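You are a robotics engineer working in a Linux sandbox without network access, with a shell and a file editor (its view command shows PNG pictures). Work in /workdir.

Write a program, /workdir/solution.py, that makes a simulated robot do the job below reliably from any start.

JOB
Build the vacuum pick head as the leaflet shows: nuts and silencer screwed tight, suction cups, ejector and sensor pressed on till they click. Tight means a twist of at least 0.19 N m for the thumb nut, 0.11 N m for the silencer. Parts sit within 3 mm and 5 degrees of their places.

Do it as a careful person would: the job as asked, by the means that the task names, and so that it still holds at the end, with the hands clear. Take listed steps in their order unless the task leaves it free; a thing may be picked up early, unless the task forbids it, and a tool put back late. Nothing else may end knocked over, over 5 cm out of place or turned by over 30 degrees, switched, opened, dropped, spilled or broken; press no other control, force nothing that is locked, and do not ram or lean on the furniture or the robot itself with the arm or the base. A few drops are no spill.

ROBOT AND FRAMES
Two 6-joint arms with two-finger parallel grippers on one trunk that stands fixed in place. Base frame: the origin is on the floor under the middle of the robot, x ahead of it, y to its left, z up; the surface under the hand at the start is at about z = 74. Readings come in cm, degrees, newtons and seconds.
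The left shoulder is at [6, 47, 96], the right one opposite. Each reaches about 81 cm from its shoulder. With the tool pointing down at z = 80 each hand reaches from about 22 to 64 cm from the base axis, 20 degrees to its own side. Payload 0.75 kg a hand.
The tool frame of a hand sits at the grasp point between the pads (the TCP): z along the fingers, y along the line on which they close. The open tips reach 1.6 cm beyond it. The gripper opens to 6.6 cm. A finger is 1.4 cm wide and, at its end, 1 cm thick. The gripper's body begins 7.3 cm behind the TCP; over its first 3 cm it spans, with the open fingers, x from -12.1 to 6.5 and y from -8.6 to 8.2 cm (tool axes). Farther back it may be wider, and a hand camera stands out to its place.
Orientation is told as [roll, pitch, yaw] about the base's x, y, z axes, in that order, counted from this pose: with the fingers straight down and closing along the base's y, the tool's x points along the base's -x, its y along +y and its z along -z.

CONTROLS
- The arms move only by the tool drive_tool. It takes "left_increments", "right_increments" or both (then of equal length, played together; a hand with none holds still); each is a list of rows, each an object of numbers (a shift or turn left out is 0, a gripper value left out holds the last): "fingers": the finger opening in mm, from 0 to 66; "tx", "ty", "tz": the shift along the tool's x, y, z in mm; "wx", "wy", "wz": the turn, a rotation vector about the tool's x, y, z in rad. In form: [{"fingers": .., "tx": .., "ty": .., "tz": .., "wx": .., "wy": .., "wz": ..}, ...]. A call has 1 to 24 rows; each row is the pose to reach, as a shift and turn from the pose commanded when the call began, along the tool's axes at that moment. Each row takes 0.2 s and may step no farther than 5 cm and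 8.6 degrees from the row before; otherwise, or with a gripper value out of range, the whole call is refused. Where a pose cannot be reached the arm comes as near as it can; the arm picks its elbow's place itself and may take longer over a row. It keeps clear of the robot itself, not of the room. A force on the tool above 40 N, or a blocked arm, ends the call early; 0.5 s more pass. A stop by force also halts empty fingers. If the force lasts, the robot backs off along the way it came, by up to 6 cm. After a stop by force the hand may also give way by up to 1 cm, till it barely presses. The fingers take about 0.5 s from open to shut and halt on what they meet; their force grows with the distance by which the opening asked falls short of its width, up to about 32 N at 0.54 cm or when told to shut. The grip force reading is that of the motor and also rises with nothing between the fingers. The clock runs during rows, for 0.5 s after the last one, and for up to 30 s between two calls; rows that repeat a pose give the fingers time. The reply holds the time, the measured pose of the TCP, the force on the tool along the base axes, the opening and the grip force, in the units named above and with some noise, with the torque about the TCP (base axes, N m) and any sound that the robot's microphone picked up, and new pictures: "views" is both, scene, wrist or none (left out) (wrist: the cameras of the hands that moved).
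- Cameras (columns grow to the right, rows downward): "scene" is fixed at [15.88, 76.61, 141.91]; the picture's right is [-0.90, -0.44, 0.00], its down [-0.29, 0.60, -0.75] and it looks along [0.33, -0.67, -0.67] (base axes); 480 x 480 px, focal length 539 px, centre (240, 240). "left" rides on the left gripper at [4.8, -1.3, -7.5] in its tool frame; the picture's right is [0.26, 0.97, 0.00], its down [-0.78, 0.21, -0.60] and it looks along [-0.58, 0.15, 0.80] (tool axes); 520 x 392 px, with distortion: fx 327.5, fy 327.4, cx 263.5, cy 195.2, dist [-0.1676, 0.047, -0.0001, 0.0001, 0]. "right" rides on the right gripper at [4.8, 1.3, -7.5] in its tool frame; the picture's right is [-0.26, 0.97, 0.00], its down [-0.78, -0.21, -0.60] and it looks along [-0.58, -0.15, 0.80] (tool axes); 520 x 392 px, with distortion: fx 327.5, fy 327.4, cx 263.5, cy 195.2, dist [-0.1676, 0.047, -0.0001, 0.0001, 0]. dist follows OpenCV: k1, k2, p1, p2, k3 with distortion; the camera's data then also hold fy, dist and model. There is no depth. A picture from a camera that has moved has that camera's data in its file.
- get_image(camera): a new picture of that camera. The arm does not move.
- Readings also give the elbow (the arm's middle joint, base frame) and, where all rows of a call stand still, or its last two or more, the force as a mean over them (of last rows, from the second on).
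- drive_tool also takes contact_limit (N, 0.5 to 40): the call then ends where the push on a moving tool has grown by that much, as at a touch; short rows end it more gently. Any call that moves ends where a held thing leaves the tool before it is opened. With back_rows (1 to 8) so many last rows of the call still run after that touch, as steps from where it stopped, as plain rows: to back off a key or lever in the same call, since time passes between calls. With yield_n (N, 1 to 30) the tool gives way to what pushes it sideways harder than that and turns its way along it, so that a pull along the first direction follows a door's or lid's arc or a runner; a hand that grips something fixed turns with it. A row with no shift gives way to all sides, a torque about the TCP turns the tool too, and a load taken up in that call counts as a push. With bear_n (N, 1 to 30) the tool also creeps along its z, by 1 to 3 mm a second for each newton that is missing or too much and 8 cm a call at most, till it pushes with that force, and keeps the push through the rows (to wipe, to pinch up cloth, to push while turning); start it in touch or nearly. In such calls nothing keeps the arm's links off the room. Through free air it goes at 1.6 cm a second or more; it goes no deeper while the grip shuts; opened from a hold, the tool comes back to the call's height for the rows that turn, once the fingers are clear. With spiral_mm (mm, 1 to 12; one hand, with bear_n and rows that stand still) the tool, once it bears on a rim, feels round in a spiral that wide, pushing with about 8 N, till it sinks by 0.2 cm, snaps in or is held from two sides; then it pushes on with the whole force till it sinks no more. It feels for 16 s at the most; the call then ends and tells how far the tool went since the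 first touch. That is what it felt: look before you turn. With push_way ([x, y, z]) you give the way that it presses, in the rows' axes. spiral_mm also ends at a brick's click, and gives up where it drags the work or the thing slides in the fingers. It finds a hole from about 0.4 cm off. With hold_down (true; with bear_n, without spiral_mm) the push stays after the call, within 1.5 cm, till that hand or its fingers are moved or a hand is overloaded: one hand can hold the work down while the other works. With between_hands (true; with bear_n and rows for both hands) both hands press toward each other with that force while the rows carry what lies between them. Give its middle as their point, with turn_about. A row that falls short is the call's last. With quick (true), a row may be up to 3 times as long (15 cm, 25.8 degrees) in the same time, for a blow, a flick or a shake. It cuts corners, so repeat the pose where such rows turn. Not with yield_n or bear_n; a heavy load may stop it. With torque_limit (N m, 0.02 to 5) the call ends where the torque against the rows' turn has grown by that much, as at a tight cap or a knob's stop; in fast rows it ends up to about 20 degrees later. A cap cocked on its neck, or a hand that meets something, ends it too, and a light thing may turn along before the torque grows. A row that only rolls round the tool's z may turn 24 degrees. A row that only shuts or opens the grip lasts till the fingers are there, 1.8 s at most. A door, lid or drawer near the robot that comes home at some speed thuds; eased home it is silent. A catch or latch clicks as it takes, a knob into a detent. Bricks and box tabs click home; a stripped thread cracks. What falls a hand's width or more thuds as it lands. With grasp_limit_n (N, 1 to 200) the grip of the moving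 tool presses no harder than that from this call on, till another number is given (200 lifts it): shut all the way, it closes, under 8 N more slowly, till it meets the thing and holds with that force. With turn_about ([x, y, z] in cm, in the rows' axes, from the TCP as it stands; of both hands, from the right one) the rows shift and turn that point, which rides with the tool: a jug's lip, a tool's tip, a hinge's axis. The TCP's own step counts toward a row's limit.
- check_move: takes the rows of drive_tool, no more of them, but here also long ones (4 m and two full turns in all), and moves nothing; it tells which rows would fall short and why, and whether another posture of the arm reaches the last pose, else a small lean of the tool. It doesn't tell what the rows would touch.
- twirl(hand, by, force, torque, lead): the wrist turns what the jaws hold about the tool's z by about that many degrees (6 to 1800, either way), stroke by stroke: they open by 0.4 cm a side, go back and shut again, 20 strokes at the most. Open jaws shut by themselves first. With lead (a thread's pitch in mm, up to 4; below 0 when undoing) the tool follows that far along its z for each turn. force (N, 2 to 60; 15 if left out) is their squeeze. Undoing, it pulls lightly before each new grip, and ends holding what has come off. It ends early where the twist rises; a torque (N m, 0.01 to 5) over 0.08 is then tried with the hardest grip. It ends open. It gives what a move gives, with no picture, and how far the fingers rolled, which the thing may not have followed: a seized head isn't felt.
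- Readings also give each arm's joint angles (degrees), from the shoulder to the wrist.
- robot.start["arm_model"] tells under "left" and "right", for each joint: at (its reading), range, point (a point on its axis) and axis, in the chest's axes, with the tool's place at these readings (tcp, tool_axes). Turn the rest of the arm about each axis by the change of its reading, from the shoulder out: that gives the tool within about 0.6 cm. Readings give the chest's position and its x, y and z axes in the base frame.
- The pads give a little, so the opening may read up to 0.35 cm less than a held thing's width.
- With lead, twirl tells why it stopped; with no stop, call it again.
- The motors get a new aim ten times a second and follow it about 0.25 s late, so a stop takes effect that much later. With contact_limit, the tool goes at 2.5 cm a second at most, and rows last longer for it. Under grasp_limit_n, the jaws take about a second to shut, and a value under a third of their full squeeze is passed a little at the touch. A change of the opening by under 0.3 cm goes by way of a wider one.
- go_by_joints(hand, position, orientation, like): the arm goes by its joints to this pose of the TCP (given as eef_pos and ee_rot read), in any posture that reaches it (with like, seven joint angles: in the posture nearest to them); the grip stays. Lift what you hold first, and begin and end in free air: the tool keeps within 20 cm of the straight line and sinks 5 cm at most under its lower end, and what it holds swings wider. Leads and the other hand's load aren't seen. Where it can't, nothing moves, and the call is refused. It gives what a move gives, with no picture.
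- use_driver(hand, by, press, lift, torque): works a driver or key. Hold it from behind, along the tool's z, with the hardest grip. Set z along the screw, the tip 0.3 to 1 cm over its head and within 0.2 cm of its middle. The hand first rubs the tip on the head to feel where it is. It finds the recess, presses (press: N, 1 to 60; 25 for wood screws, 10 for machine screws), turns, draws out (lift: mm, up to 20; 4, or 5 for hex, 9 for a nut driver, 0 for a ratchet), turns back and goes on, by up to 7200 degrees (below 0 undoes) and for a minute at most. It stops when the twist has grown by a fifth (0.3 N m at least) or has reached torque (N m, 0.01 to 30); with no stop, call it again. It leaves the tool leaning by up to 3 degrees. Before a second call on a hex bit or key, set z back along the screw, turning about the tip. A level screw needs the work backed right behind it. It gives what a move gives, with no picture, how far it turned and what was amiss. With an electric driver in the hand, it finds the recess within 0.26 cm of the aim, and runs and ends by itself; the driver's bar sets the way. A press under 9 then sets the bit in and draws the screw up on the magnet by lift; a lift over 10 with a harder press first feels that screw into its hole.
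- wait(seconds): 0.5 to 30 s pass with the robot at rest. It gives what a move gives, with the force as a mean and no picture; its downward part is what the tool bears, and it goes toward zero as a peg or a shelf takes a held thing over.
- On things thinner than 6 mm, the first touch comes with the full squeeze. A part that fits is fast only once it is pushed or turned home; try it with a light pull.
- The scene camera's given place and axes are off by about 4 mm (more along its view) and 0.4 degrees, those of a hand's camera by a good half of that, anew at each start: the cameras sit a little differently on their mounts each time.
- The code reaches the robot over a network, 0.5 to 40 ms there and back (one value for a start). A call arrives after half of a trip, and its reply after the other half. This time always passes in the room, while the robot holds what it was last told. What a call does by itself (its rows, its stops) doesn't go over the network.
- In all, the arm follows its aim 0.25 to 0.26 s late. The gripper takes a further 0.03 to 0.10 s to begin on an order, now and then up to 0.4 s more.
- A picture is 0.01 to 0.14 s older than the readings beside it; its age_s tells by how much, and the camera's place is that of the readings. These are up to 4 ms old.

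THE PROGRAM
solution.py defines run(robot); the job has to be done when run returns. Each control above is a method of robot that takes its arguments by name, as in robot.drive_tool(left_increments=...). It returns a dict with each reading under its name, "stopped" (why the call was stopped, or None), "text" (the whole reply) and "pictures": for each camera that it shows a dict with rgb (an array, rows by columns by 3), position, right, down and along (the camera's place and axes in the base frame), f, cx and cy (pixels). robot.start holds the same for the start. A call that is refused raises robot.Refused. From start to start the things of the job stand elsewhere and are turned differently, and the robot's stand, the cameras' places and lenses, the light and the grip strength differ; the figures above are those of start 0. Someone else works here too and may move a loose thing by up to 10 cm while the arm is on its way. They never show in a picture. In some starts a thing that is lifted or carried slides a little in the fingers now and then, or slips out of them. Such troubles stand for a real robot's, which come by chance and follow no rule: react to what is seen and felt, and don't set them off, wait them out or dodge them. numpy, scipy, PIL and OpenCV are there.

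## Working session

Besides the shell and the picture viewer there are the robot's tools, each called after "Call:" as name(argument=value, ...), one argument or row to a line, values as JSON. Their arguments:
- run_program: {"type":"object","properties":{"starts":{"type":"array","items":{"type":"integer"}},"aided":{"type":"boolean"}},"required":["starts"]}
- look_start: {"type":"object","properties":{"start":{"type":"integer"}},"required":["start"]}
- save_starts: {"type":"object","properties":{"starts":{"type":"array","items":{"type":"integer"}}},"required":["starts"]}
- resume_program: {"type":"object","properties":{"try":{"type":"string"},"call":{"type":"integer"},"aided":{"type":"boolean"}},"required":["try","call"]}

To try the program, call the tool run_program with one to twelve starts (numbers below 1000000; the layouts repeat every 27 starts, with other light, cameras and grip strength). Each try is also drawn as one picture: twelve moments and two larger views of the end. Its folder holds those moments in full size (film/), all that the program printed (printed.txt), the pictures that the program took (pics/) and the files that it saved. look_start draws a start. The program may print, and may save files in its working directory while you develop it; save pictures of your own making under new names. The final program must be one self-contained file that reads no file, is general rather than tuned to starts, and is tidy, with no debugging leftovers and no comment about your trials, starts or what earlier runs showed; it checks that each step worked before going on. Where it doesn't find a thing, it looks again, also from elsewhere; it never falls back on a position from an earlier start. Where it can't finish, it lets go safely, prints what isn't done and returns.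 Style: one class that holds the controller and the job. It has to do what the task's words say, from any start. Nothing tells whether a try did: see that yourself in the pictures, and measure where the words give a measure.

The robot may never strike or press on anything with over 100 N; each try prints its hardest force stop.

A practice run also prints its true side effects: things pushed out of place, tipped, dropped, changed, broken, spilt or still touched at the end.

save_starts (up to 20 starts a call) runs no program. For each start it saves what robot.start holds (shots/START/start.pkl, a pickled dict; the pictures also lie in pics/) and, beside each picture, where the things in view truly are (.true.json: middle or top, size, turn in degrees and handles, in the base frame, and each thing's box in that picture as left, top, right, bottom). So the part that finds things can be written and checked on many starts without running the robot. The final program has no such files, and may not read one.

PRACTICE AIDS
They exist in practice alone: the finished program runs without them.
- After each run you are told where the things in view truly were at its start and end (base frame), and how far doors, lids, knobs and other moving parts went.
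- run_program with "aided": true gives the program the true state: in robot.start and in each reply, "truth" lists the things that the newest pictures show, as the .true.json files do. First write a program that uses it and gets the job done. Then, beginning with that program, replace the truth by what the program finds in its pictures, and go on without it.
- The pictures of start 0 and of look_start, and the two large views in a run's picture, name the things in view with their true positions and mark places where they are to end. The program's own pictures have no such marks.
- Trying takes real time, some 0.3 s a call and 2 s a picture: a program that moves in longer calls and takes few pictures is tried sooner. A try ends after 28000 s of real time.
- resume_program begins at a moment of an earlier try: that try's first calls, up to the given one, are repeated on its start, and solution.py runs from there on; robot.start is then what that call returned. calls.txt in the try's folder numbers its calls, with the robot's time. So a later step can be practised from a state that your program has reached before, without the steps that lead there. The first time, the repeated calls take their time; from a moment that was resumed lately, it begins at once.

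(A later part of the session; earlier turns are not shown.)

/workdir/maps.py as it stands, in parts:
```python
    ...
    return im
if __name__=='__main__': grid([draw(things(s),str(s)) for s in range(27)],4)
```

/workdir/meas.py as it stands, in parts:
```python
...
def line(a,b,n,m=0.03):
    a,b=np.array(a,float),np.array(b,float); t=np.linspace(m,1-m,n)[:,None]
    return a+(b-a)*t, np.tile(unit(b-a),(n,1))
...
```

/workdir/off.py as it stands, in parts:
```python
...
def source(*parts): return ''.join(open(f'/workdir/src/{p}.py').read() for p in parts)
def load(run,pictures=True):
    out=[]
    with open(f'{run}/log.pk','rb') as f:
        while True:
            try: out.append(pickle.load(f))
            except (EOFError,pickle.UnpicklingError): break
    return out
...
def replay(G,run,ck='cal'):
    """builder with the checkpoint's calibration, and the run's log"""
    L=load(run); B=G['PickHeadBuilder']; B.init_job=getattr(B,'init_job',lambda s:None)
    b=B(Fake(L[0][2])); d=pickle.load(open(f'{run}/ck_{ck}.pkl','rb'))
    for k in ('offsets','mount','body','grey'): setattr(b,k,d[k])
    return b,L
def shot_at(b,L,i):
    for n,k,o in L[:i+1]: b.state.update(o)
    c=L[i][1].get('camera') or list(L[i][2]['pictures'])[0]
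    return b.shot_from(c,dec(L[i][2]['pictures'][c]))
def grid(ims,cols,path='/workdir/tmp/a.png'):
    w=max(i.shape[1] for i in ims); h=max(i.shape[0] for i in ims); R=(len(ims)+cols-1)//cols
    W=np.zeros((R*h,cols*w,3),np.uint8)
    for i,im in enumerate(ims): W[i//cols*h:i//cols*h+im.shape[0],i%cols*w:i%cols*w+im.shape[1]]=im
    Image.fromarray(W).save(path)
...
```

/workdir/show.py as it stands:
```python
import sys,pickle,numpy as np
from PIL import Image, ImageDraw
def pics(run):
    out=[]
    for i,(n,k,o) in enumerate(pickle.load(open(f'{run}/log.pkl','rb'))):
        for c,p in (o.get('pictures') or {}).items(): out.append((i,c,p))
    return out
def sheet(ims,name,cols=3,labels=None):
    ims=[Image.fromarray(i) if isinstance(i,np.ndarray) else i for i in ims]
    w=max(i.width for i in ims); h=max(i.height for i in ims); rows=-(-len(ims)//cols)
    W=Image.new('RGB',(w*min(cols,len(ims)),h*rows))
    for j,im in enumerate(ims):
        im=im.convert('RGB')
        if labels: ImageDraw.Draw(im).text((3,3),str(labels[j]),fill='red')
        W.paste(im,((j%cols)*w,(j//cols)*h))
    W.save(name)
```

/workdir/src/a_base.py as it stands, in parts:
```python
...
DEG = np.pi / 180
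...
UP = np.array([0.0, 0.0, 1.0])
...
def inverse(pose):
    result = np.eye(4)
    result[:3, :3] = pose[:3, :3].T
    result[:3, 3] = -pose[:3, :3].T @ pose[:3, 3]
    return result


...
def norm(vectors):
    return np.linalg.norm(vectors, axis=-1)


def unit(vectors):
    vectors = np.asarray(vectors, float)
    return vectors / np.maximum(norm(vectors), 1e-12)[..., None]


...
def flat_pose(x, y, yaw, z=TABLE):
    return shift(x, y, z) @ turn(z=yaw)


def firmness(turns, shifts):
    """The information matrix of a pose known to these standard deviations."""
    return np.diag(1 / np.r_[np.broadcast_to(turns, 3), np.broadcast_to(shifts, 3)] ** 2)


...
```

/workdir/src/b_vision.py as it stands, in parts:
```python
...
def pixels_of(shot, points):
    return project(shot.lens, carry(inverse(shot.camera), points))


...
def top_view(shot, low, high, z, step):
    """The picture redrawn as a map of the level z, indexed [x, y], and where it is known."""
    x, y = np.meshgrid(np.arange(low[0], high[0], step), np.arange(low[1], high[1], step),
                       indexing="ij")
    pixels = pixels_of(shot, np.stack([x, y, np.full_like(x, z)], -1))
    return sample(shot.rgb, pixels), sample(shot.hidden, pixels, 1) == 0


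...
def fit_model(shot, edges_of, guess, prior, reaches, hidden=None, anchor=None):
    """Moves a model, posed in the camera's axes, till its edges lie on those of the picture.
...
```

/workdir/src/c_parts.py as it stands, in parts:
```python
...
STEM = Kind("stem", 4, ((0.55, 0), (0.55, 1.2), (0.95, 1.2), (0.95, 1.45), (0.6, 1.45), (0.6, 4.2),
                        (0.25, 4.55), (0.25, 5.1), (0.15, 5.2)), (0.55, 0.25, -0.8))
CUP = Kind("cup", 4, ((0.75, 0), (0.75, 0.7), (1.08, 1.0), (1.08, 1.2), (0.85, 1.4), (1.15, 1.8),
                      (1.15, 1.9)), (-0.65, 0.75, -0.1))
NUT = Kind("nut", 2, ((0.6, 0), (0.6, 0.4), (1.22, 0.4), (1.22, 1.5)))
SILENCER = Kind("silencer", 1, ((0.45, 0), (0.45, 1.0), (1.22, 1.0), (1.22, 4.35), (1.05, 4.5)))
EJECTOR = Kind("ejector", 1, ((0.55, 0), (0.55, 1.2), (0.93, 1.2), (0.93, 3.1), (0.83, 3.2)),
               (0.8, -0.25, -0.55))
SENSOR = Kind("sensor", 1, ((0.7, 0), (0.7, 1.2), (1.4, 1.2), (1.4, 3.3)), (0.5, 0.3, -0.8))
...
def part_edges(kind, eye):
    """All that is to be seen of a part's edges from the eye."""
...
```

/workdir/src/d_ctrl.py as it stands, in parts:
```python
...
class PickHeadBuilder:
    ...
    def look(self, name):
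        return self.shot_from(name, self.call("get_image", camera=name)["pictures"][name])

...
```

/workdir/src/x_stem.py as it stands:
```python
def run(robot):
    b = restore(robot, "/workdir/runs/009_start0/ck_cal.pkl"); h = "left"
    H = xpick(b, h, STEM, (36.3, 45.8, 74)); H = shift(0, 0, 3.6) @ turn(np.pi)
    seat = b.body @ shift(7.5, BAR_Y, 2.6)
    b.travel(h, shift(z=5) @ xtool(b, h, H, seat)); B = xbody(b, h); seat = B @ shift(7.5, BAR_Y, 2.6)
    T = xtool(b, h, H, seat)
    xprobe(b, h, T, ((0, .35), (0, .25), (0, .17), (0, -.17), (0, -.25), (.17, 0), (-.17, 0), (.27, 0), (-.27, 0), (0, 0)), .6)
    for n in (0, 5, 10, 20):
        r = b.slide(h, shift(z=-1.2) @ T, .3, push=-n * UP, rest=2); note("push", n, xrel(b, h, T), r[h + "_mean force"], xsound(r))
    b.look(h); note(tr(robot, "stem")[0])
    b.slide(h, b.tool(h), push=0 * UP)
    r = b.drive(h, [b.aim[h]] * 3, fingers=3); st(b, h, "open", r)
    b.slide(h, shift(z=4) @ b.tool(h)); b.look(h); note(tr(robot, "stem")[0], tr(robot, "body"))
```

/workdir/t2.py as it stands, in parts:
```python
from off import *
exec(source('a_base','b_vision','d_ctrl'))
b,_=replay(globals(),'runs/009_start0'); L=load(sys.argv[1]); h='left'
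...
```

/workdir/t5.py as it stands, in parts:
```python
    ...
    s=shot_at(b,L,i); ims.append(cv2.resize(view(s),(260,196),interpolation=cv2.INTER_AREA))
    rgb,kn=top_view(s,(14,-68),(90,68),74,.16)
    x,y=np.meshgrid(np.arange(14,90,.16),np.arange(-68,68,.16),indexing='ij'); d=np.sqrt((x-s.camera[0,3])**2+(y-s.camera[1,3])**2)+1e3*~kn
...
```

Call:
run_program(
  starts=[126,127,128,129,130,131,132,133,134],
  aided=true,
)

```text
start 126: the program ran to its end; ended at 112 s after 62 calls; force stops 0; side effects: none; picture: runs/023_start126/film.png
truly, at the start (base frame, cm): pick head body middle [45.8, -2.5, 76.4], turned -3.0 degrees; brass stem middle [26.2, -1.0, 76.6], turned 88.0 degrees; brass stem middle [41.4, 37.6, 76.6], turned 16.0 degrees; brass stem middle [34.3, 38.1, 76.6], turned -25.0 degrees; brass stem middle [63.4, 25.6, 76.6], turned 25.0 degrees; retaining strip middle [62.7, -41.3, 75.6], turned -90.0 degrees; thumb nut middle [44.3, -12.2, 74.7], turned 180.0 degrees; thumb nut middle [38.5, -35.5, 75.3], turned -94.0 degrees; silencer middle [50.4, -18.6, 76.2], turned -10.0 degrees; ejector cartridge middle [39.7, -14.8, 75.6], turned 43.0 degrees; vacuum sensor middle [52.3, -30.9, 75.6], turned -47.0 degrees; suction cup middle [29.8, 14.6, 74.9], turned -86.0 degrees; suction cup middle [57.6, 10.6, 74.9], turned -2.0 degrees; suction cup middle [27.1, 10.2, 74.9], turned -75.0 degrees; suction cup middle [56.4, 16.2, 74.9], turned 3.0 degrees; stem stand middle [45.5, 22.0, 74.9], turned -90.0 degrees
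truly, at the end (base frame, cm): pick head body middle [45.8, -2.5, 76.4], turned -3.0 degrees; brass stem middle [41.4, 37.6, 76.6], turned 16.0 degrees; brass stem middle [34.3, 38.1, 76.6], turned -25.0 degrees; brass stem middle [63.4, 25.6, 76.6], turned 25.0 degrees; retaining strip middle [62.7, -41.3, 75.6], turned -90.0 degrees; thumb nut middle [44.3, -12.2, 74.7], turned 180.0 degrees; thumb nut middle [38.5, -35.5, 75.3], turned -94.0 degrees; silencer middle [50.4, -18.6, 76.2], turned -10.0 degrees; ejector cartridge middle [39.7, -14.8, 75.6], turned 43.0 degrees; vacuum sensor middle [52.3, -30.9, 75.6], turned -47.0 degrees; suction cup middle [57.6, 10.6, 74.9], turned -2.0 degrees; suction cup middle [27.1, 10.2, 74.9], turned -75.0 degrees; suction cup middle [56.4, 16.2, 74.9], turned 3.0 degrees; fitting stand middle [39.4, -32.0, 75.0], turned -128.0 degrees; strip rest middle [63.2, -37.1, 74.6], turned -94.0 degrees; stem stand middle [45.5, 22.0, 74.9], turned -90.0 degrees

start 127: the program ran to its end; ended at 126 s after 65 calls; force stops 0; side effects: none; picture: runs/023_start127/film.png
truly, at the start (base frame, cm): pick head body middle [44.7, -13.9, 76.4], turned -87.0 degrees; brass stem middle [59.8, 28.9, 76.6], turned -17.0 degrees; brass stem middle [38.3, 11.0, 76.6], turned 87.0 degrees; brass stem middle [41.7, 25.0, 76.6], turned 113.0 degrees; brass stem middle [35.2, 16.4, 76.6], turned -5.0 degrees; retaining strip middle [61.1, -27.9, 75.0], turned -117.0 degrees; thumb nut middle [52.1, -50.1, 74.8], turned 178.0 degrees; thumb nut middle [34.6, -50.6, 74.7], turned -134.0 degrees; silencer middle [54.3, -3.8, 76.2], turned -110.0 degrees; ejector cartridge middle [33.4, -23.5, 75.6], turned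 7.0 degrees; vacuum sensor middle [51.2, -56.9, 75.6], turned -13.0 degrees; suction cup middle [66.0, 7.1, 74.9], turned -27.0 degrees; suction cup middle [32.9, 0.0, 74.9], turned 40.0 degrees; suction cup middle [32.9, 23.8, 74.9], turned -163.0 degrees; suction cup middle [57.2, 8.1, 74.9], turned 74.0 degrees; fitting stand middle [45.5, -42.0, 75.0], turned -90.0 degrees
truly, at the end (base frame, cm): pick head body middle [44.7, -13.9, 76.4], turned -87.0 degrees; brass stem middle [59.8, 28.9, 76.6], turned -17.0 degrees; brass stem middle [38.3, 11.0, 76.6], turned 87.0 degrees; brass stem middle [41.7, 25.0, 76.6], turned 113.0 degrees; brass stem middle [35.2, 16.4, 76.6], turned -5.0 degrees; retaining strip middle [61.1, -27.9, 75.0], turned -117.0 degrees; thumb nut middle [52.1, -50.1, 74.8], turned 178.0 degrees; thumb nut middle [34.6, -50.6, 74.7], turned -134.0 degrees; silencer middle [54.3, -3.8, 76.2], turned -110.0 degrees; ejector cartridge middle [33.4, -23.5, 75.6], turned 7.0 degrees; vacuum sensor middle [51.2, -56.9, 75.6], turned -13.0 degrees; suction cup middle [66.0, 7.1, 74.9], turned -27.0 degrees; suction cup middle [32.9, 0.0, 74.9], turned 40.0 degrees; suction cup middle [32.9, 23.8, 74.9], turned -163.0 degrees; suction cup middle [57.2, 8.1, 74.9], turned 74.0 degrees; fitting stand middle [45.5, -42.0, 75.0], turned -90.0 degrees

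start 128: the program ran to its end; ended at 144 s after 71 calls; force stops 0; side effects: none; picture: runs/023_start128/film.png
truly, at the start (base frame, cm): pick head body middle [47.4, -6.3, 76.4], turned 95.0 degrees; brass stem middle [37.3, 24.5, 76.6], turned -70.0 degrees; brass stem middle [58.9, 2.0, 76.6], turned -167.0 degrees; brass stem middle [63.1, 17.3, 76.6], turned 16.0 degrees; brass stem middle [60.4, 31.1, 74.8], turned -117.0 degrees; retaining strip middle [32.9, -19.4, 74.4], turned -84.0 degrees; thumb nut middle [42.7, -40.2, 75.3], turned -69.0 degrees; thumb nut middle [59.9, -22.8, 74.7], turned -161.0 degrees; silencer middle [42.0, -26.5, 76.8], turned -163.0 degrees; ejector cartridge middle [61.7, -5.0, 75.6], turned 81.0 degrees; vacuum sensor middle [49.8, -47.9, 75.6], turned 79.0 degrees; suction cup middle [36.1, 16.7, 74.9], turned 127.0 degrees; suction cup middle [57.5, 43.0, 74.9], turned 160.0 degrees; suction cup middle [52.8, 13.0, 74.9], turned 51.0 degrees; suction cup middle [39.2, 33.7, 74.9], turned 27.0 degrees; fitting stand middle [45.5, -32.0, 75.0], turned -90.0 degrees
truly, at the end (base frame, cm): pick head body middle [47.4, -6.3, 76.4], turned 95.0 degrees; brass stem middle [37.3, 24.5, 76.6], turned -70.0 degrees; brass stem middle [63.1, 17.3, 76.6], turned 16.0 degrees; brass stem middle [60.4, 31.1, 74.8], turned -117.0 degrees; retaining strip middle [32.9, -19.4, 74.4], turned -84.0 degrees; thumb nut middle [42.7, -40.2, 75.3], turned -69.0 degrees; thumb nut middle [59.9, -22.8, 74.7], turned -161.0 degrees; silencer middle [42.0, -26.5, 76.8], turned -163.0 degrees; vacuum sensor middle [49.8, -47.9, 75.6], turned 79.0 degrees; suction cup middle [57.5, 43.0, 74.9], turned 160.0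 degrees; suction cup middle [39.2, 33.7, 74.9], turned 27.0 degrees; fitting stand middle [45.5, -32.0, 75.0], turned -90.0 degrees; strip rest middle [58.5, -34.5, 74.6], turned -90.0 degrees; stem stand middle [52.2, 28.2, 74.9], turned -89.0 degrees

start 129: the program ran to its end; ended at 122 s after 65 calls; force stops 0; side effects: none; picture: runs/023_start129/film.png
truly, at the start (base frame, cm): pick head body middle [36.8, -11.3, 76.4], turned -97.0 degrees; brass stem middle [37.7, 22.2, 76.6], turned 21.0 degrees; brass stem middle [47.8, -3.5, 76.6], turned 81.0 degrees; brass stem middle [56.3, -5.1, 76.6], turned -160.0 degrees; brass stem middle [45.0, 6.6, 76.6], turned -58.0 degrees; retaining strip middle [62.0, -46.6, 75.0], turned -119.0 degrees; thumb nut middle [44.3, -29.9, 75.3], turned 26.0 degrees; thumb nut middle [52.4, -16.8, 74.7], turned -9.0 degrees; silencer middle [53.7, -23.4, 76.2], turned 172.0 degrees; ejector cartridge middle [29.9, -42.2, 75.6], turned -95.0 degrees; vacuum sensor middle [43.7, -51.2, 75.6], turned -6.0 degrees; suction cup middle [61.6, 24.4, 74.9], turned -180.0 degrees; suction cup middle [61.5, 15.9, 74.9], turned 90.0 degrees; suction cup middle [54.7, 2.9, 74.9], turned 11.0 degrees; suction cup middle [46.6, 35.0, 75.1], turned 173.0 degrees; fitting stand middle [45.5, -37.0, 75.0], turned -90.0 degrees
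truly, at the end (base frame, cm): pick head body middle [36.8, -11.3, 76.4], turned -97.0 degrees; brass stem middle [47.8, -3.5, 76.6], turned 81.0 degrees; brass stem middle [56.3, -5.1, 76.6], turned -160.0 degrees; retaining strip middle [62.0, -46.6, 75.0], turned -119.0 degrees; thumb nut middle [44.3, -29.9, 75.3], turned 26.0 degrees; thumb nut middle [52.4, -16.8, 74.7], turned -9.0 degrees; silencer middle [53.7, -23.4, 76.2], turned 172.0 degrees; ejector cartridge middle [29.9, -42.2, 75.6], turned -95.0 degrees; vacuum sensor middle [43.7, -51.2, 75.6], turned -6.0 degrees; suction cup middle [61.6, 24.4, 74.9], turned -180.0 degrees; suction cup middle [61.5, 15.9, 74.9], turned 90.0 degrees; suction cup middle [54.7, 2.9, 74.9], turned 11.0 degrees; suction cup middle [46.6, 35.0, 75.1], turned 173.0 degrees; fitting stand middle [45.5, -37.0, 75.0], turned -90.0 degrees; strip rest middle [58.5, -39.5, 74.6], turned -90.0 degrees; stem stand middle [49.8, 23.0, 74.9], turned -97.0 degrees

start 130: the program ran to its end; ended at 123 s after 64 calls; force stops 0; side effects: none; picture: runs/023_start130/film.png
truly, at the start (base frame, cm): pick head body middle [39.3, 5.5, 76.4], turned 9.0 degrees; brass stem middle [56.0, 16.7, 76.6], turned 108.0 degrees; brass stem middle [57.7, 7.3, 76.6], turned -5.0 degrees; brass stem middle [34.6, 27.7, 76.6], turned 134.0 degrees; brass stem middle [46.1, -7.9, 76.6], turned 106.0 degrees; retaining strip middle [55.2, -45.3, 75.5], turned 75.0 degrees; thumb nut middle [27.2, -19.4, 74.7], turned -88.0 degrees; thumb nut middle [33.6, -13.8, 74.7], turned -171.0 degrees; silencer middle [29.8, -36.3, 76.2], turned -135.0 degrees; ejector cartridge middle [48.2, -12.9, 75.6], turned -164.0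 degrees; vacuum sensor middle [58.1, -18.3, 75.6], turned 35.0 degrees; suction cup middle [26.6, 28.3, 74.9], turned 30.0 degrees; suction cup middle [35.1, 18.2, 74.9], turned -87.0 degrees; suction cup middle [38.5, -10.3, 74.9], turned -149.0 degrees; suction cup middle [30.8, 45.3, 74.9], turned -50.0 degrees; stem stand middle [45.5, 27.0, 74.9], turned -90.0 degrees
truly, at the end (base frame, cm): pick head body middle [39.3, 5.5, 76.4], turned 9.0 degrees; brass stem middle [56.0, 16.7, 76.6], turned 108.0 degrees; brass stem middle [57.7, 7.3, 76.6], turned -5.0 degrees; brass stem middle [34.6, 27.7, 76.6], turned 134.0 degrees; brass stem middle [46.1, -7.9, 76.6], turned 106.0 degrees; retaining strip middle [55.2, -45.3, 75.5], turned 75.0 degrees; silencer middle [29.8, -36.3, 76.2], turned -135.0 degrees; vacuum sensor middle [58.1, -18.3, 75.6], turned 35.0 degrees; suction cup middle [26.6, 28.3, 74.9], turned 30.0 degrees; suction cup middle [35.1, 18.2, 74.9], turned -87.0 degrees; suction cup middle [30.8, 45.3, 74.9], turned -50.0 degrees; strip rest middle [55.8, -38.3, 74.6], turned -109.0 degrees; fitting stand middle [40.5, -32.0, 75.0], turned -90.0 degrees; stem stand middle [45.5, 27.0, 74.9], turned -90.0 degrees

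start 131: the program ran to its end; ended at 164 s after 79 calls; force stops 0; side effects: none; picture: runs/023_start131/film.png
truly, at the start (base frame, cm): pick head body middle [42.1, 1.7, 76.4], turned -137.0 degrees; brass stem middle [67.0, 34.7, 76.6], turned -138.0 degrees; brass stem middle [46.3, 30.8, 77.2], turned -174.0 degrees; brass stem middle [41.8, 26.6, 76.6], turned -21.0 degrees; brass stem middle [63.1, 8.7, 76.6], turned 55.0 degrees; retaining strip middle [65.5, -30.5, 75.2], turned 26.0 degrees; thumb nut middle [39.0, -17.3, 74.7], turned -80.0 degrees; thumb nut middle [65.2, -9.4, 74.7], turned -125.0 degrees; silencer middle [44.9, -15.8, 76.2], turned 2.0 degrees; ejector cartridge middle [65.0, -14.7, 75.6], turned -4.0 degrees; vacuum sensor middle [42.5, -28.7, 76.2], turned -166.0 degrees; suction cup middle [60.7, 18.7, 74.9], turned -142.0 degrees; suction cup middle [40.7, 19.9, 74.9], turned -52.0 degrees; suction cup middle [52.1, 38.9, 75.5], turned -149.0 degrees; suction cup middle [36.8, 41.6, 74.9], turned -56.0 degrees; fitting stand middle [43.8, -31.8, 75.0], turned -102.0 degrees
truly, at the end (base frame, cm): pick head body middle [42.1, 1.7, 76.4], turned -137.0 degrees; brass stem middle [67.0, 34.7, 76.6], turned -138.0 degrees; brass stem middle [46.3, 30.8, 77.2], turned -174.0 degrees; retaining strip middle [65.5, -30.5, 75.2], turned 26.0 degrees; thumb nut middle [65.2, -9.4, 74.7], turned -125.0 degrees; vacuum sensor middle [42.5, -28.7, 76.2], turned -166.0 degrees; suction cup middle [60.7, 18.7, 74.9], turned -142.0 degrees; suction cup middle [40.7, 19.9, 74.9], turned -52.0 degrees; suction cup middle [52.1, 38.9, 75.5], turned -149.0 degrees; suction cup middle [36.8, 41.6, 74.9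], turned -56.0 degrees; fitting stand middle [43.8, -31.8, 75.0], turned -102.0 degrees; strip rest middle [58.5, -29.5, 74.6], turned -90.0 degrees; stem stand middle [51.0, 29.9, 74.9], turned -89.0 degrees

start 132: the program ran to its end; ended at 126 s after 66 calls; force stops 0; side effects: none; picture: runs/023_start132/film.png
truly, at the start (base frame, cm): pick head body middle [36.4, 7.7, 76.4], turned -87.0 degrees; brass stem middle [27.0, 41.1, 76.6], turned -155.0 degrees; brass stem middle [58.8, 16.1, 76.6], turned 92.0 degrees; brass stem middle [58.6, 20.1, 76.6], turned -111.0 degrees; brass stem middle [30.4, 52.7, 76.6], turned -36.0 degrees; retaining strip middle [55.5, -25.1, 75.6], turned -92.0 degrees; thumb nut middle [32.1, -11.0, 74.7], turned -100.0 degrees; thumb nut middle [54.7, 10.3, 74.7], turned -176.0 degrees; silencer middle [52.2, 2.9, 76.2], turned 135.0 degrees; ejector cartridge middle [71.2, -20.2, 75.6], turned 137.0 degrees; vacuum sensor middle [45.0, -34.3, 75.6], turned -38.0 degrees; suction cup middle [30.3, 34.1, 74.9], turned -14.0 degrees; suction cup middle [59.3, 25.1, 74.9], turned -2.0 degrees; suction cup middle [48.2, 27.3, 75.5], turned -100.0 degrees; suction cup middle [50.6, 16.5, 74.9], turned -119.0 degrees; fitting stand middle [40.5, -22.0, 75.0], turned -90.0 degrees
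truly, at the end (base frame, cm): pick head body middle [36.4, 7.7, 76.4], turned -87.0 degrees; brass stem middle [27.0, 41.1, 76.6], turned -155.0 degrees; brass stem middle [58.6, 20.1, 76.6], turned -111.0 degrees; brass stem middle [30.4, 52.7, 76.6], turned -36.0 degrees; retaining strip middle [55.5, -25.1, 75.6], turned -92.0 degrees; ejector cartridge middle [71.2, -20.2, 75.6], turned 137.0 degrees; vacuum sensor middle [45.0, -34.3, 75.6], turned -38.0 degrees; suction cup middle [30.3, 34.1, 74.9], turned -14.0 degrees; suction cup middle [59.3, 25.1, 74.9], turned -2.0 degrees; suction cup middle [48.2, 27.3, 75.5], turned -100.0 degrees; strip rest middle [53.9, -25.8, 74.6], turned -91.0 degrees; stem stand middle [45.5, 37.0, 74.9], turned -90.0 degrees; fitting stand middle [40.5, -22.0, 75.0], turned -90.0 degrees

start 133: the program ran to its end; ended at 5 s after 2 calls; force stops 0; side effects: none; picture: runs/023_start133/film.png
truly, at the start (base frame, cm): pick head body middle [40.8, 7.3, 76.4], turned 4.0 degrees; brass stem middle [64.0, 26.7, 76.6], turned 121.0 degrees; brass stem middle [43.0, 36.9, 77.2], turned -35.0 degrees; brass stem middle [38.6, 41.4, 76.6], turned 151.0 degrees; brass stem middle [30.6, 23.8, 76.6], turned -179.0 degrees; retaining strip middle [53.9, -41.6, 75.6], turned 80.0 degrees; thumb nut middle [39.9, -24.4, 75.3], turned -43.0 degrees; thumb nut middle [27.5, -21.5, 74.7], turned 65.0 degrees; silencer middle [62.9, -29.0, 76.2], turned 120.0 degrees; ejector cartridge middle [43.0, -9.1, 75.6], turned 103.0 degrees; vacuum sensor middle [45.0, -14.4, 75.6], turned -29.0 degrees; suction cup middle [36.7, 21.3, 74.9], turned -120.0 degrees; suction cup middle [48.7, 44.5, 74.9], turned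 113.0 degrees; suction cup middle [57.7, 21.5, 74.9], turned -69.0 degrees; suction cup middle [49.1, -4.8, 74.9], turned -17.0 degrees; stem stand middle [46.6, 28.5, 74.9], turned -90.0 degrees
truly, at the end (base frame, cm): pick head body middle [40.8, 7.3, 76.4], turned 4.0 degrees; brass stem middle [64.0, 26.7, 76.6], turned 121.0 degrees; brass stem middle [43.0, 36.9, 77.2], turned -35.0 degrees; brass stem middle [38.6, 41.4, 76.6], turned 151.0 degrees; retaining strip middle [53.9, -41.6, 75.6], turned 80.0 degrees; thumb nut middle [39.9, -24.4, 75.3], turned -43.0 degrees; thumb nut middle [27.5, -21.5, 74.7], turned 65.0 degrees; silencer middle [62.9, -29.0, 76.2], turned 120.0 degrees; ejector cartridge middle [43.0, -9.1, 75.6], turned 103.0 degrees; vacuum sensor middle [45.0, -14.4, 75.6], turned -29.0 degrees; suction cup middle [36.7, 21.3, 74.9], turned -120.0 degrees; suction cup middle [48.7, 44.5, 74.9], turned 113.0 degrees; suction cup middle [57.7, 21.5, 74.9], turned -69.0 degrees; suction cup middle [49.1, -4.8, 74.9], turned -17.0 degrees; fitting stand middle [41.0, -32.5, 75.0], turned -88.0 degrees; stem stand middle [46.6, 28.5, 74.9], turned -90.0 degrees
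Traceback (most recent call last):
  File "solution.py", line 983, in run
    try: _run(_Recorder(robot))
         ~~~~^^^^^^^^^^^^^^^^^^
  File "solution.py", line 922, in run
    b.body = b.find_body(shots); note("body", b.body[:2, 3], bearing(b.body[:3, 0]) / DEG, b.grey)
                                              ~~~~~~^^^^^^^
TypeError: 'NoneType' object is not subscriptable

start 134: the program ran to its end; ended at 140 s after 69 calls; force stops 0; side effects: none; picture: runs/023_start134/film.png
truly, at the start (base frame, cm): pick head body middle [57.7, 8.6, 76.4], turned -92.0 degrees; brass stem middle [37.1, 30.5, 76.6], turned -133.0 degrees; brass stem middle [48.5, 14.7, 76.6], turned -136.0 degrees; brass stem middle [71.6, 29.2, 76.6], turned 94.0 degrees; brass stem middle [69.3, 19.6, 76.6], turned -1.0 degrees; retaining strip middle [61.2, -28.9, 75.6], turned 65.0 degrees; thumb nut middle [47.5, 4.2, 74.7], turned 141.0 degrees; thumb nut middle [32.0, -15.3, 74.7], turned -101.0 degrees; silencer middle [61.1, -10.1, 76.2], turned -41.0 degrees; ejector cartridge middle [43.1, -42.1, 75.6], turned -29.0 degrees; vacuum sensor middle [39.0, -35.6, 75.6], turned 13.0 degrees; suction cup middle [39.8, 41.0, 74.9], turned 117.0 degrees; suction cup middle [33.1, 19.7, 74.9], turned -164.0 degrees; suction cup middle [39.5, 21.5, 74.9], turned 92.0 degrees; suction cup middle [39.2, 8.6, 74.9], turned -24.0 degrees; fitting stand middle [45.5, -22.0, 75.0], turned -90.0 degrees
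truly, at the end (base frame, cm): pick head body middle [57.7, 8.6, 76.4], turned -92.0 degrees; brass stem middle [37.1, 30.5, 76.6], turned -133.0 degrees; brass stem middle [48.5, 14.7, 76.6], turned -136.0 degrees; brass stem middle [71.6, 29.2, 76.6], turned 94.0 degrees; brass stem middle [69.3, 19.6, 76.6], turned -1.0 degrees; retaining strip middle [61.2, -28.9, 75.6], turned 65.0 degrees; thumb nut middle [47.5, 4.2, 74.7], turned 141.0 degrees; thumb nut middle [32.0, -15.3, 74.7], turned -101.0 degrees; silencer middle [61.1, -10.1, 76.2], turned -41.0 degrees; ejector cartridge middle [43.1, -42.1, 75.6], turned -29.0 degrees; vacuum sensor middle [39.0, -35.6, 75.6], turned 13.0 degrees; suction cup middle [39.8, 41.0, 74.9], turned 117.0 degrees; suction cup middle [33.1, 19.7, 74.9], turned -164.0 degrees; suction cup middle [39.5, 21.5, 74.9], turned 92.0 degrees; suction cup middle [39.2, 8.6, 74.9], turned -24.0 degrees; strip rest middle [60.1, -25.5, 74.6], turned -101.0 degrees
```

```bash
cd /workdir; for d in runs/02[23]*; do echo -n "$d "; grep -h "ok\|mis\|Error\|STOP" $d/notes.txt | cut -c1-95 | tr -s ' ' | tr '\n' ' '; echo; done
```

```text
runs/022_start117 [40] ok True body [52.88 -8.75] 2.7335392951797512 [([53.5, -9.0, 76.4], 3.0)] [40] mis [1.12 2.02 1.74 0.97 0.69 1.21 1.81 1.58 1.69 1.65 1.54 1.68 1.99 0.97] [384, 384, 378 
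runs/022_start118 [42] ok True body [45.72 2.84] -90.2691507197281 [([45.5, 2.1, 76.4], -91.0)] [42] mis [5.32 2.47 2.52 2.33 1.89 2.07 2.91 1.11 1.41 1.71 0.95 2.3 1.23 1.12] [358, 401, 405 
runs/022_start119 [47] ok True body [37.79 -6.99] -91.62981145137609 [([37.9, -7.0, 76.4], -91.0)] [47] mis [1.8 2.73 2.47 2.67 1.8 1.15 1.41 1.85 1.03 2.1 1.89 1.87 1.11 1.45] [422, 401, 441 
runs/022_start120 [48] ok True body [ 42.99 -10.06] 175.97993386800064 [([43.6, -10.0, 76.4], 176.0)] [48] mis [0.73 1.37 1.22 1.43 1.11 1.47 1.04 3.61 1.29 0.41 1.22 1.03 1.08 1.71] [401, 421, 443 
runs/022_start121 [40] ok True body [48.61 -8.26] -91.99871036502658 [([48.7, -7.8, 76.4], -91.0)] [40] mis [1.54 2.28 1.95 1.9 2.05 1.3 1.86 2.1 2.43 2.11 2.66 2.03 1.34 1.48] [406, 444, 395 
runs/022_start122 [42] ok True body [41.18 7.5 ] -90.75427057238748 [([41.4, 7.9, 76.4], -90.0)] [42] mis [1.43 1.03 0.86 1.46 1.04 1. 1. 1.85 2.42 1.15 0.79 1.36 1.4 1.69] [376, 414, 430 
runs/022_start123 [41] ok True body [46.31 19.34] -2.1821762842075128 [([46.2, 19.2, 76.4], -2.0)] [41] mis [0.89 2.64 1.88 1.52 1.58 1.05 2.61 2.3 1.27 1.52 2.16 1.5 1.69 1.35] [407, 383, 409 
runs/022_start124 [53] ok True body [41.38 -3.4 ] -90.36063189241754 [([41.6, -3.0, 76.4], -90.0)] [53] mis [1.07 1.3 1.12 0.78 0.83 1.56 1.25 0.47 0.74 0.79 1.11 0.98 0.59 0.95] [437, 442, 381 
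runs/022_start125 [46] ok True body [40.58 -3.54] -90.1893546270839 [([39.7, -3.7, 76.4], -90.0)] [46] mis [1.14 1.12 1.1 1.21 1.18 0.83 0.89 0.62 1.13 0.92 0.74 1.18 0.87 0.96] [433, 446, 446 
runs/023_start126 [36] ok True body [46.62 -2.62] -3.0192344647584064 [([45.8, -2.5, 76.4], -3.0)] [36] mis [1.22 1.52 0.85 1.54 1.62 0.7 1.16 1.62 1.09 0.89 1.3 1.16 1.61 1.37] [386, 418, 413 
runs/023_start127 [40] ok True body [ 44.86 -13.68] -86.52232319659187 [([44.7, -13.9, 76.4], -87.0)] [40] mis [0.67 1.09 1.83 1.3 0.97 1.37 1.07 1.11 1.78 2.01 1.3 1.36 1.44 1.25] [407, 388, 421 
runs/023_start128 [46] ok True body [47.5 -6.53] 94.73912589925119 [([47.4, -6.3, 76.4], 95.0)] [46] mis [2.85 1.21 1.65 2.2 2.58 1.4 2.58 1.86 2.06 1.37 1.56 1.64 1.32 1.24] [435, 442, 440 
runs/023_start129 [40] ok True body [ 37.46 -11.47] -97.77958387220538 [([36.8, -11.3, 76.4], -97.0)] [40] mis [1.04 2.58 0.62 1.27 0.94 0.64 1.22 1.68 2.19 1.1 2.42 1.52 1.09 2.79] [422, 355, 421 
runs/023_start130 [38] ok True body [39.28 5.99] 9.856863954330558 [([39.3, 5.5, 76.4], 9.0)] [38] mis [2.22 2.25 2.82 2.26 2.95 1.92 1.99 1.64 1.12 0.57 1.4 0.94 1.05 1.19] [427, 423, 369 
runs/023_start131 [52] ok True body [42.78 2.02] -135.99029629263168 [([42.1, 1.7, 76.4], -137.0)] [52] mis [ 9.13 11.34 2.02 1.68 1.11 2.07 1.37 1.02 1.38 1.33 1.8 1. 2.68 1.46]  
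runs/023_start132 [40] ok True body [36.33 7.97] -86.27025581520002 [([36.4, 7.7, 76.4], -87.0)] [40] mis [2.14 2.6 2.4 2.54 2.41 2.45 2.51 1.31 1.58 1.25 0.96 1.96 1.07 1.59] [417, 432, 437 
runs/023_start133 TypeError: 'NoneType' object is not subscriptable 
runs/023_start134 [43] ok True body [58.49 7.67] -93.04115170996425 [([57.7, 8.6, 76.4], -92.0)] [43] mis [40.76 7.46 1.88 0.99 1.08 1.22 0.58 0.83 0.81 0.79 1.32 0.76 0.68 1.07]  
```

```bash
cd /workdir && cat > sv.py <<'EOF'
from off import *
def runs(): return {int(d.split('start')[1])-108:d for d in sorted(glob.glob('runs/02[123]_start*')) if os.path.exists(d+'/ck_cal.pkl')}
def G_of(*parts):
    G={'__name__':'sol'}; import types; m=types.ModuleType('sol'); sys.modules['sol']=m; exec(compile(source(*parts),'sol','exec'),m.__dict__); return m.__dict__
def truth_of(L):
    T={}
    for n,k,o in L:
        for t in o.get('truth') or []: T[(t['name'],tuple(t['centre']))]=t
    return list(T.values())
def survey(G,l):
    b,L=replay(G,runs()[l]); idx=[i for i,(n,k,o) in enumerate(L) if n=='get_image'][-12:]
    return b,[shot_at(b,L,i) for i in idx],truth_of(L),L
if __name__=='__main__':
    G=G_of('a_base','b_vision','c_parts','d_ctrl'); ims=[]
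    for l in map(int,sys.argv[1:]):
        b,S,T,L=survey(G,l); lo,hi,st=np.array([12,-66]),np.array([88,66]),.125
        x,y=np.meshgrid(np.arange(lo[0],hi[0],st),np.arange(lo[1],hi[1],st),indexing='ij'); best=np.full(x.shape,1e9); M=np.zeros(x.shape+(3,),np.float32)
        for s in S:
            rgb,k=G['top_view'](s,lo,hi,74.3,st); d=np.hypot(x-s.camera[0,3],y-s.camera[1,3])+1e10*~k; m=d<best; M[m]=rgb[m]; best[m]=d[m]
        ims.append(np.clip(M[::-1,::-1]*125,0,255).astype(np.uint8))
    grid(ims,1)
EOF
python3 sv.py 12 5; python3 - <<'EOF'
from sv import *
for l,d in runs().items():
    T=truth_of(load(d)); print(l,[(t['centre'][:2],t['size'],t['yaw']) for t in T if 'leaflet' in t['name']], len(T))
EOF
```

```text
0 [([77.9, 11.1], [42.0, 19.3, 26.5], -96.0)] 19
1 [] 18
2 [] 18
3 [] 18
4 [([75.7, -16.1], [42.0, 19.3, 26.5], -94.0)] 19
5 [] 18
6 [] 18
7 [([76.3, -21.6], [42.0, 19.3, 26.5], -89.0)] 19
8 [([78.2, -8.3], [42.0, 19.3, 26.5], -94.0)] 19
9 [([83.0, -11.3], [42.0, 19.3, 26.5], -85.0)] 19
10 [([71.7, 7.6], [42.0, 19.3, 26.5], -91.0)] 19
11 [([73.8, -0.1], [42.0, 19.3, 26.5], -87.0)] 19
12 [] 18
13 [] 18
14 [] 18
15 [] 18
16 [([77.4, -7.7], [42.0, 19.3, 26.5], -86.0)] 19
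17 [([72.2, -6.7], [42.0, 19.3, 26.5], -90.0)] 19
18 [([74.8, -3.0], [42.0, 19.3, 26.5], -94.0)] 19
19 [] 17
20 [] 18
21 [([78.3, -6.1], [42.0, 19.3, 26.5], -90.0)] 19
22 [([72.4, 10.4], [42.0, 19.3, 26.5], -89.0)] 19
23 [] 17
24 [([77.9, 4.8], [42.0, 19.3, 26.5], -86.0)] 19
26 [([82.9, 3.5], [42.0, 19.3, 26.5], -90.0)] 19
```

View /workdir/tmp/a.png

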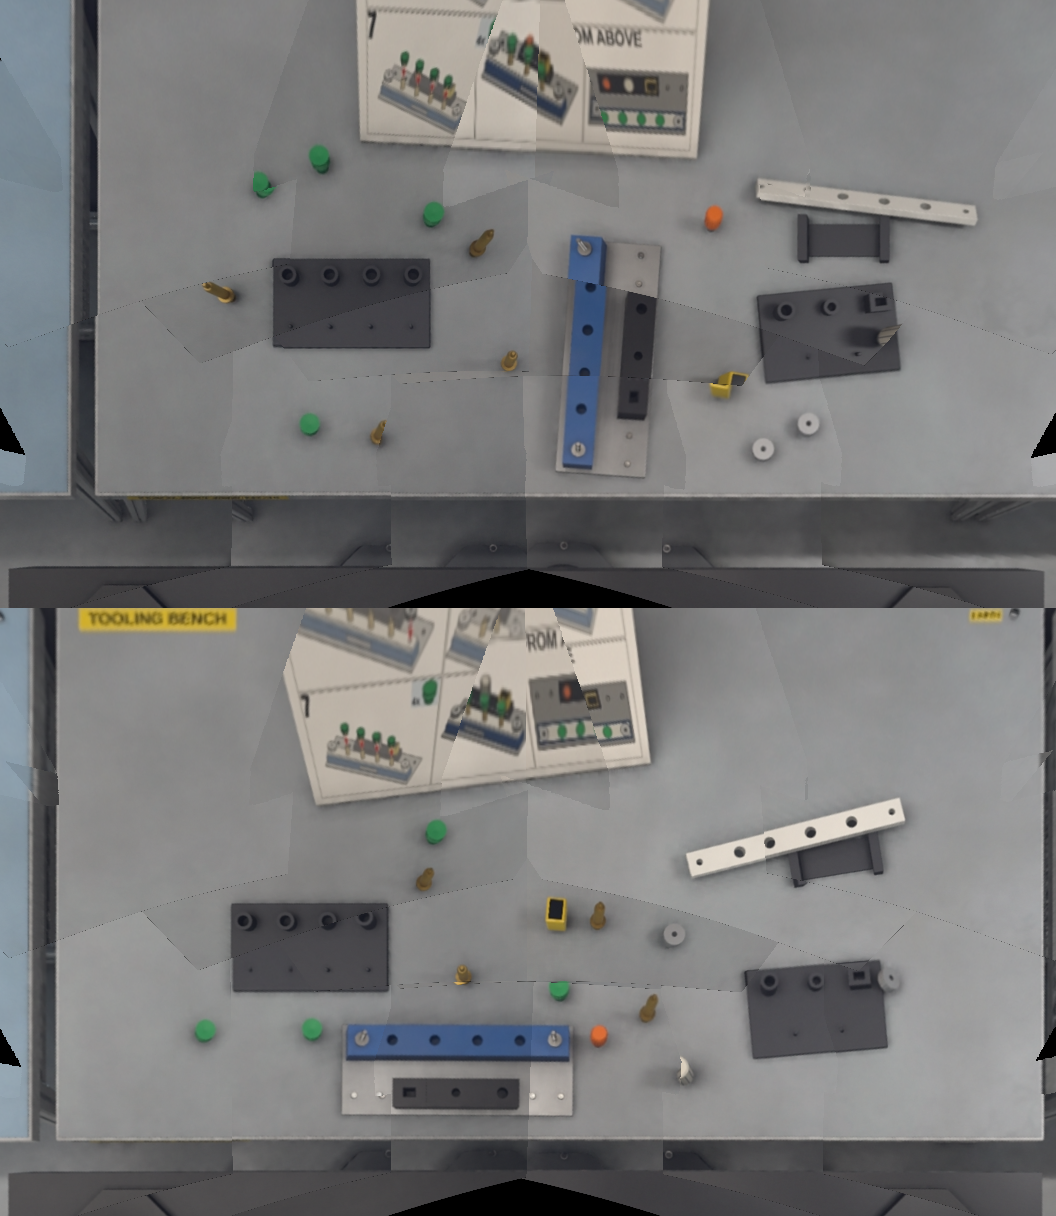

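```bash
cd /workdir && grep -h "PIC" runs/009_start0/notes.txt runs/009_start2/notes.txt | cut -c1-50 | tr -s ' ' | tr '\n' ';'; cat t4.py
```

```text
[62] PIC suction cup [26.7 22.1 74.9];[65] PIC suction cup [26.7 22.1 74.9];[75] PIC brass stem [29. -0.1 76.6];[80] PIC brass stem [29. -0.1 76.6];[84] PIC vacuum sensor [ 30.4 -14.1 75.6];[93] PIC vacuum sensor [ 30.4 -14.1 75.6];[95] PIC thumb nut [ 49.7 -18.2 74.7];[102] PIC thumb nut [ 49.7 -18.2 74.7];[107] PIC ejector cartridge [55.1 -5.9 75.6];[112] PIC ejector cartridge [55.1 -5.9 75.6];[59] PIC vacuum sensor [ 32.2 -24.8 75.6];[68] PIC vacuum sensor [ 32.2 -24.8 75.6];[72] PIC ejector cartridge [34.1 9.5 75.6];[77] PIC ejector cartridge [34.1 9.5 75.6];[80] PIC suction cup [40.2 42.2 74.9];[83] PIC suction cup [40.2 42.2 74.9];[89] PIC thumb nut [ 44.1 -34.6 74.7];[93] PIC thumb nut [ 44.1 -34.6 74.7];[102] PIC silencer [ 46.2 -18.2 76.8];[109] PIC silencer [ 46.2 -18.2 76.8];[119] PIC brass stem [48.1 10.2 76.6];[128] PIC brass stem [48.1 10.2 76.6];from off import *
exec(source('a_base','b_vision','c_parts','d_ctrl'))
ims=[]
K={'stem':STEM,'cup':CUP,'nut':NUT,'sil':SILENCER,'ej':EJECTOR,'sen':SENSOR}
for run,items in (('runs/009_start2',[('stem',(119,128),48.1,10.2,74,0),('cup',(80,83),40.2,42.2,74,0),('nut',(89,93),44.1,-34.6,74,0),('sil',(102,109),46.2,-18.2,74.6,0),('ej',(72,77),34.1,9.5,74,0),('sen',(59,68),32.2,-24.8,74,104)]),):
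    b,L=replay(globals(),run)
    for k,idx,x,y,z,yaw in items:
      for i in idx:
        kind=K[k]; s=shot_at(b,L,i); P=flat_pose(x+.3,y-.1,yaw*DEG,z); t=time.time()
        f=fit_model(s,lambda e:part_edges(kind,e),inverse(s.camera)@P,firmness((.3*DEG,.3*DEG,10*DEG),(1,1,.05)),(12,8,5,3,2,2)); t=time.time()-t
        W=s.camera@f.pose; c=carry(W,(0,0,kind.height/2)); d=norm(c-s.camera[:3,3]); half=int(3.2*327/d)
        im,m=crop(s,pixels_of(s,c),half,160/half); pts=part_edges(kind,inverse(f.pose)[:3,3])[0]
        for q in m(project(s.lens,carry(f.pose,pts))): cv2.circle(im,tuple(np.round(q).astype(int).tolist()),1,(255,0,255),-1)
        ims.append(im); print(k,i,W[:3,3]-(x,y,z),f.count,round(f.share,2),'%.3fs'%t)
grid(ims,4)
```

```bash
cd /workdir && cat > t6.py <<'EOF'
from sv import *
G=G_of('a_base','b_vision','c_parts','d_ctrl'); globals().update({k:v for k,v in G.items() if k[0]!='_'})
K={'stem':STEM,'cup':CUP,'nut':NUT,'sil':SILENCER,'ej':EJECTOR,'sen':SENSOR}
b,L=replay(G,'runs/009_start2'); ims=[]
for k,idx,x,y,z,yaw in [('stem',(119,128),48.1,10.2,74,0),('sil',(102,109),46.2,-18.2,74.6,0),('ej',(72,77),34.1,9.5,74,0),('cup',(80,83),40.2,42.2,74,0),('nut',(89,93),44.1,-34.6,74,0),('sen',(59,68),32.2,-24.8,74,104)]:
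    kind=K[k]; s=shot_at(b,L,idx[0]); P=flat_pose(x+.3,y-.1,yaw*DEG,z)
    f=fit_model(s,lambda e:part_edges(kind,e),inverse(s.camera)@P,firmness((.1*DEG,.1*DEG,10*DEG),(1,1,.01)),(12,8,5,3,2,2)); W=s.camera@f.pose
    e=s.camera[:3,3]-W[:3,3]; a=unit(np.cross(UP,e)); st=.0125
    u,v=np.meshgrid(np.arange(-2,2,st),np.arange(5.75,-.75,-st)); pts=W[:3,3]+u[...,None]*a+v[...,None]*UP
    im=np.clip(cv2.remap(s.rgb,pixels_of(s,pts).astype(np.float32),None,cv2.INTER_CUBIC)*140,0,255).astype(np.uint8)
    for zz in np.arange(0,5.6,.5):
        r=int((5.75-zz)/st); cv2.line(im,(0,r),(25 if zz%1 else 45,r),(255,255,0),1); cv2.putText(im,'%.1f'%zz,(0,r-2),0,.35,(255,255,0))
    for rr in (-1.5,-1,-.5,0,.5,1,1.5): cv2.line(im,(int((rr+2)/st),505),(int((rr+2)/st),520),(255,255,0),1)
    for r,zz in kind.profile:
        for sg in (1,-1): cv2.circle(im,(int((sg*r+2)/st),int((5.75-zz)/st)),2,(255,0,255),-1)
    print(k,np.degrees(np.arctan2(e[2],norm(e[:2]))),norm(e)); ims.append(im)
grid(ims,3)
EOF
python3 t6.py
```

```text
stem 39.16886570529676 18.523670313185047
sil 53.629388710972044 16.78451137969234
ej 54.69030359381515 16.986141066308196
cup 54.192874317733136 17.062460430375776
nut 54.229566193562334 17.16014192717213
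sen 55.00907805166453 17.075066673233508
```

View /workdir/tmp/a.png

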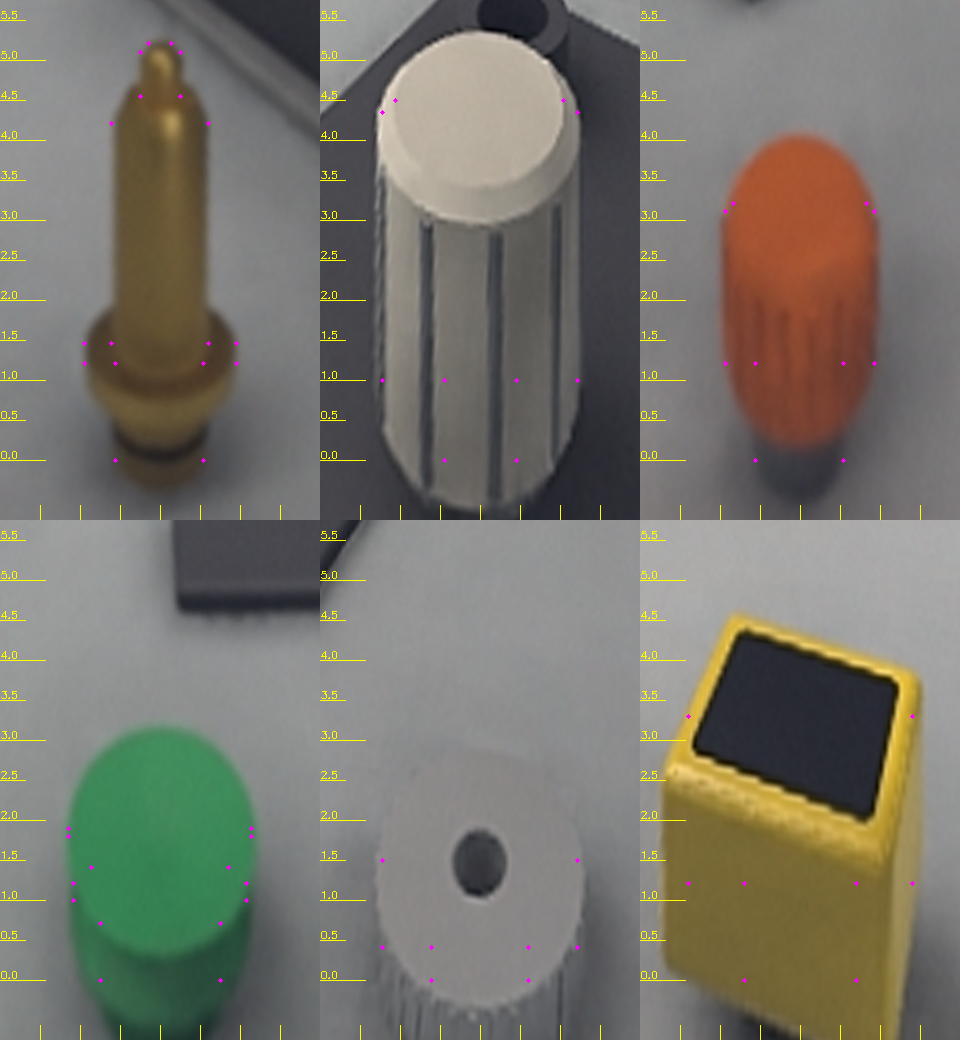

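```bash
cd /workdir && cat > t7.py <<'EOF'
from sv import *
G=G_of('a_base','b_vision','c_parts','d_ctrl'); globals().update({k:v for k,v in G.items() if k[0]!='_'})
ims=[]
for l in (0,1,3,5,6,10,14,19,22):
    b,S,T,L=survey(G,l); off=b.body[:2,3]-[t for t in T if 'body' in t['name']][0]['centre'][:2]
    for t in T:
        if t['name'] in('thumb nut','silencer') and (t['name']!='silencer' or l in (0,1,5,22)):
            c=np.array(t['centre'][:2])+off; row=[]
            for s in sorted(S,key=lambda s:norm(s.camera[:2,3]-c)):
                rgb,k=top_view(s,c-3,c+3-1e-6,t['centre'][2]+.7,.08)
                if k.mean()>.9: row.append(np.clip(rgb*125,0,255).astype(np.uint8))
            ims+=(row+[row[0]*0]*7)[:7]
grid(ims,14)
EOF
python3 t7.py
```

```text
(no output)
```

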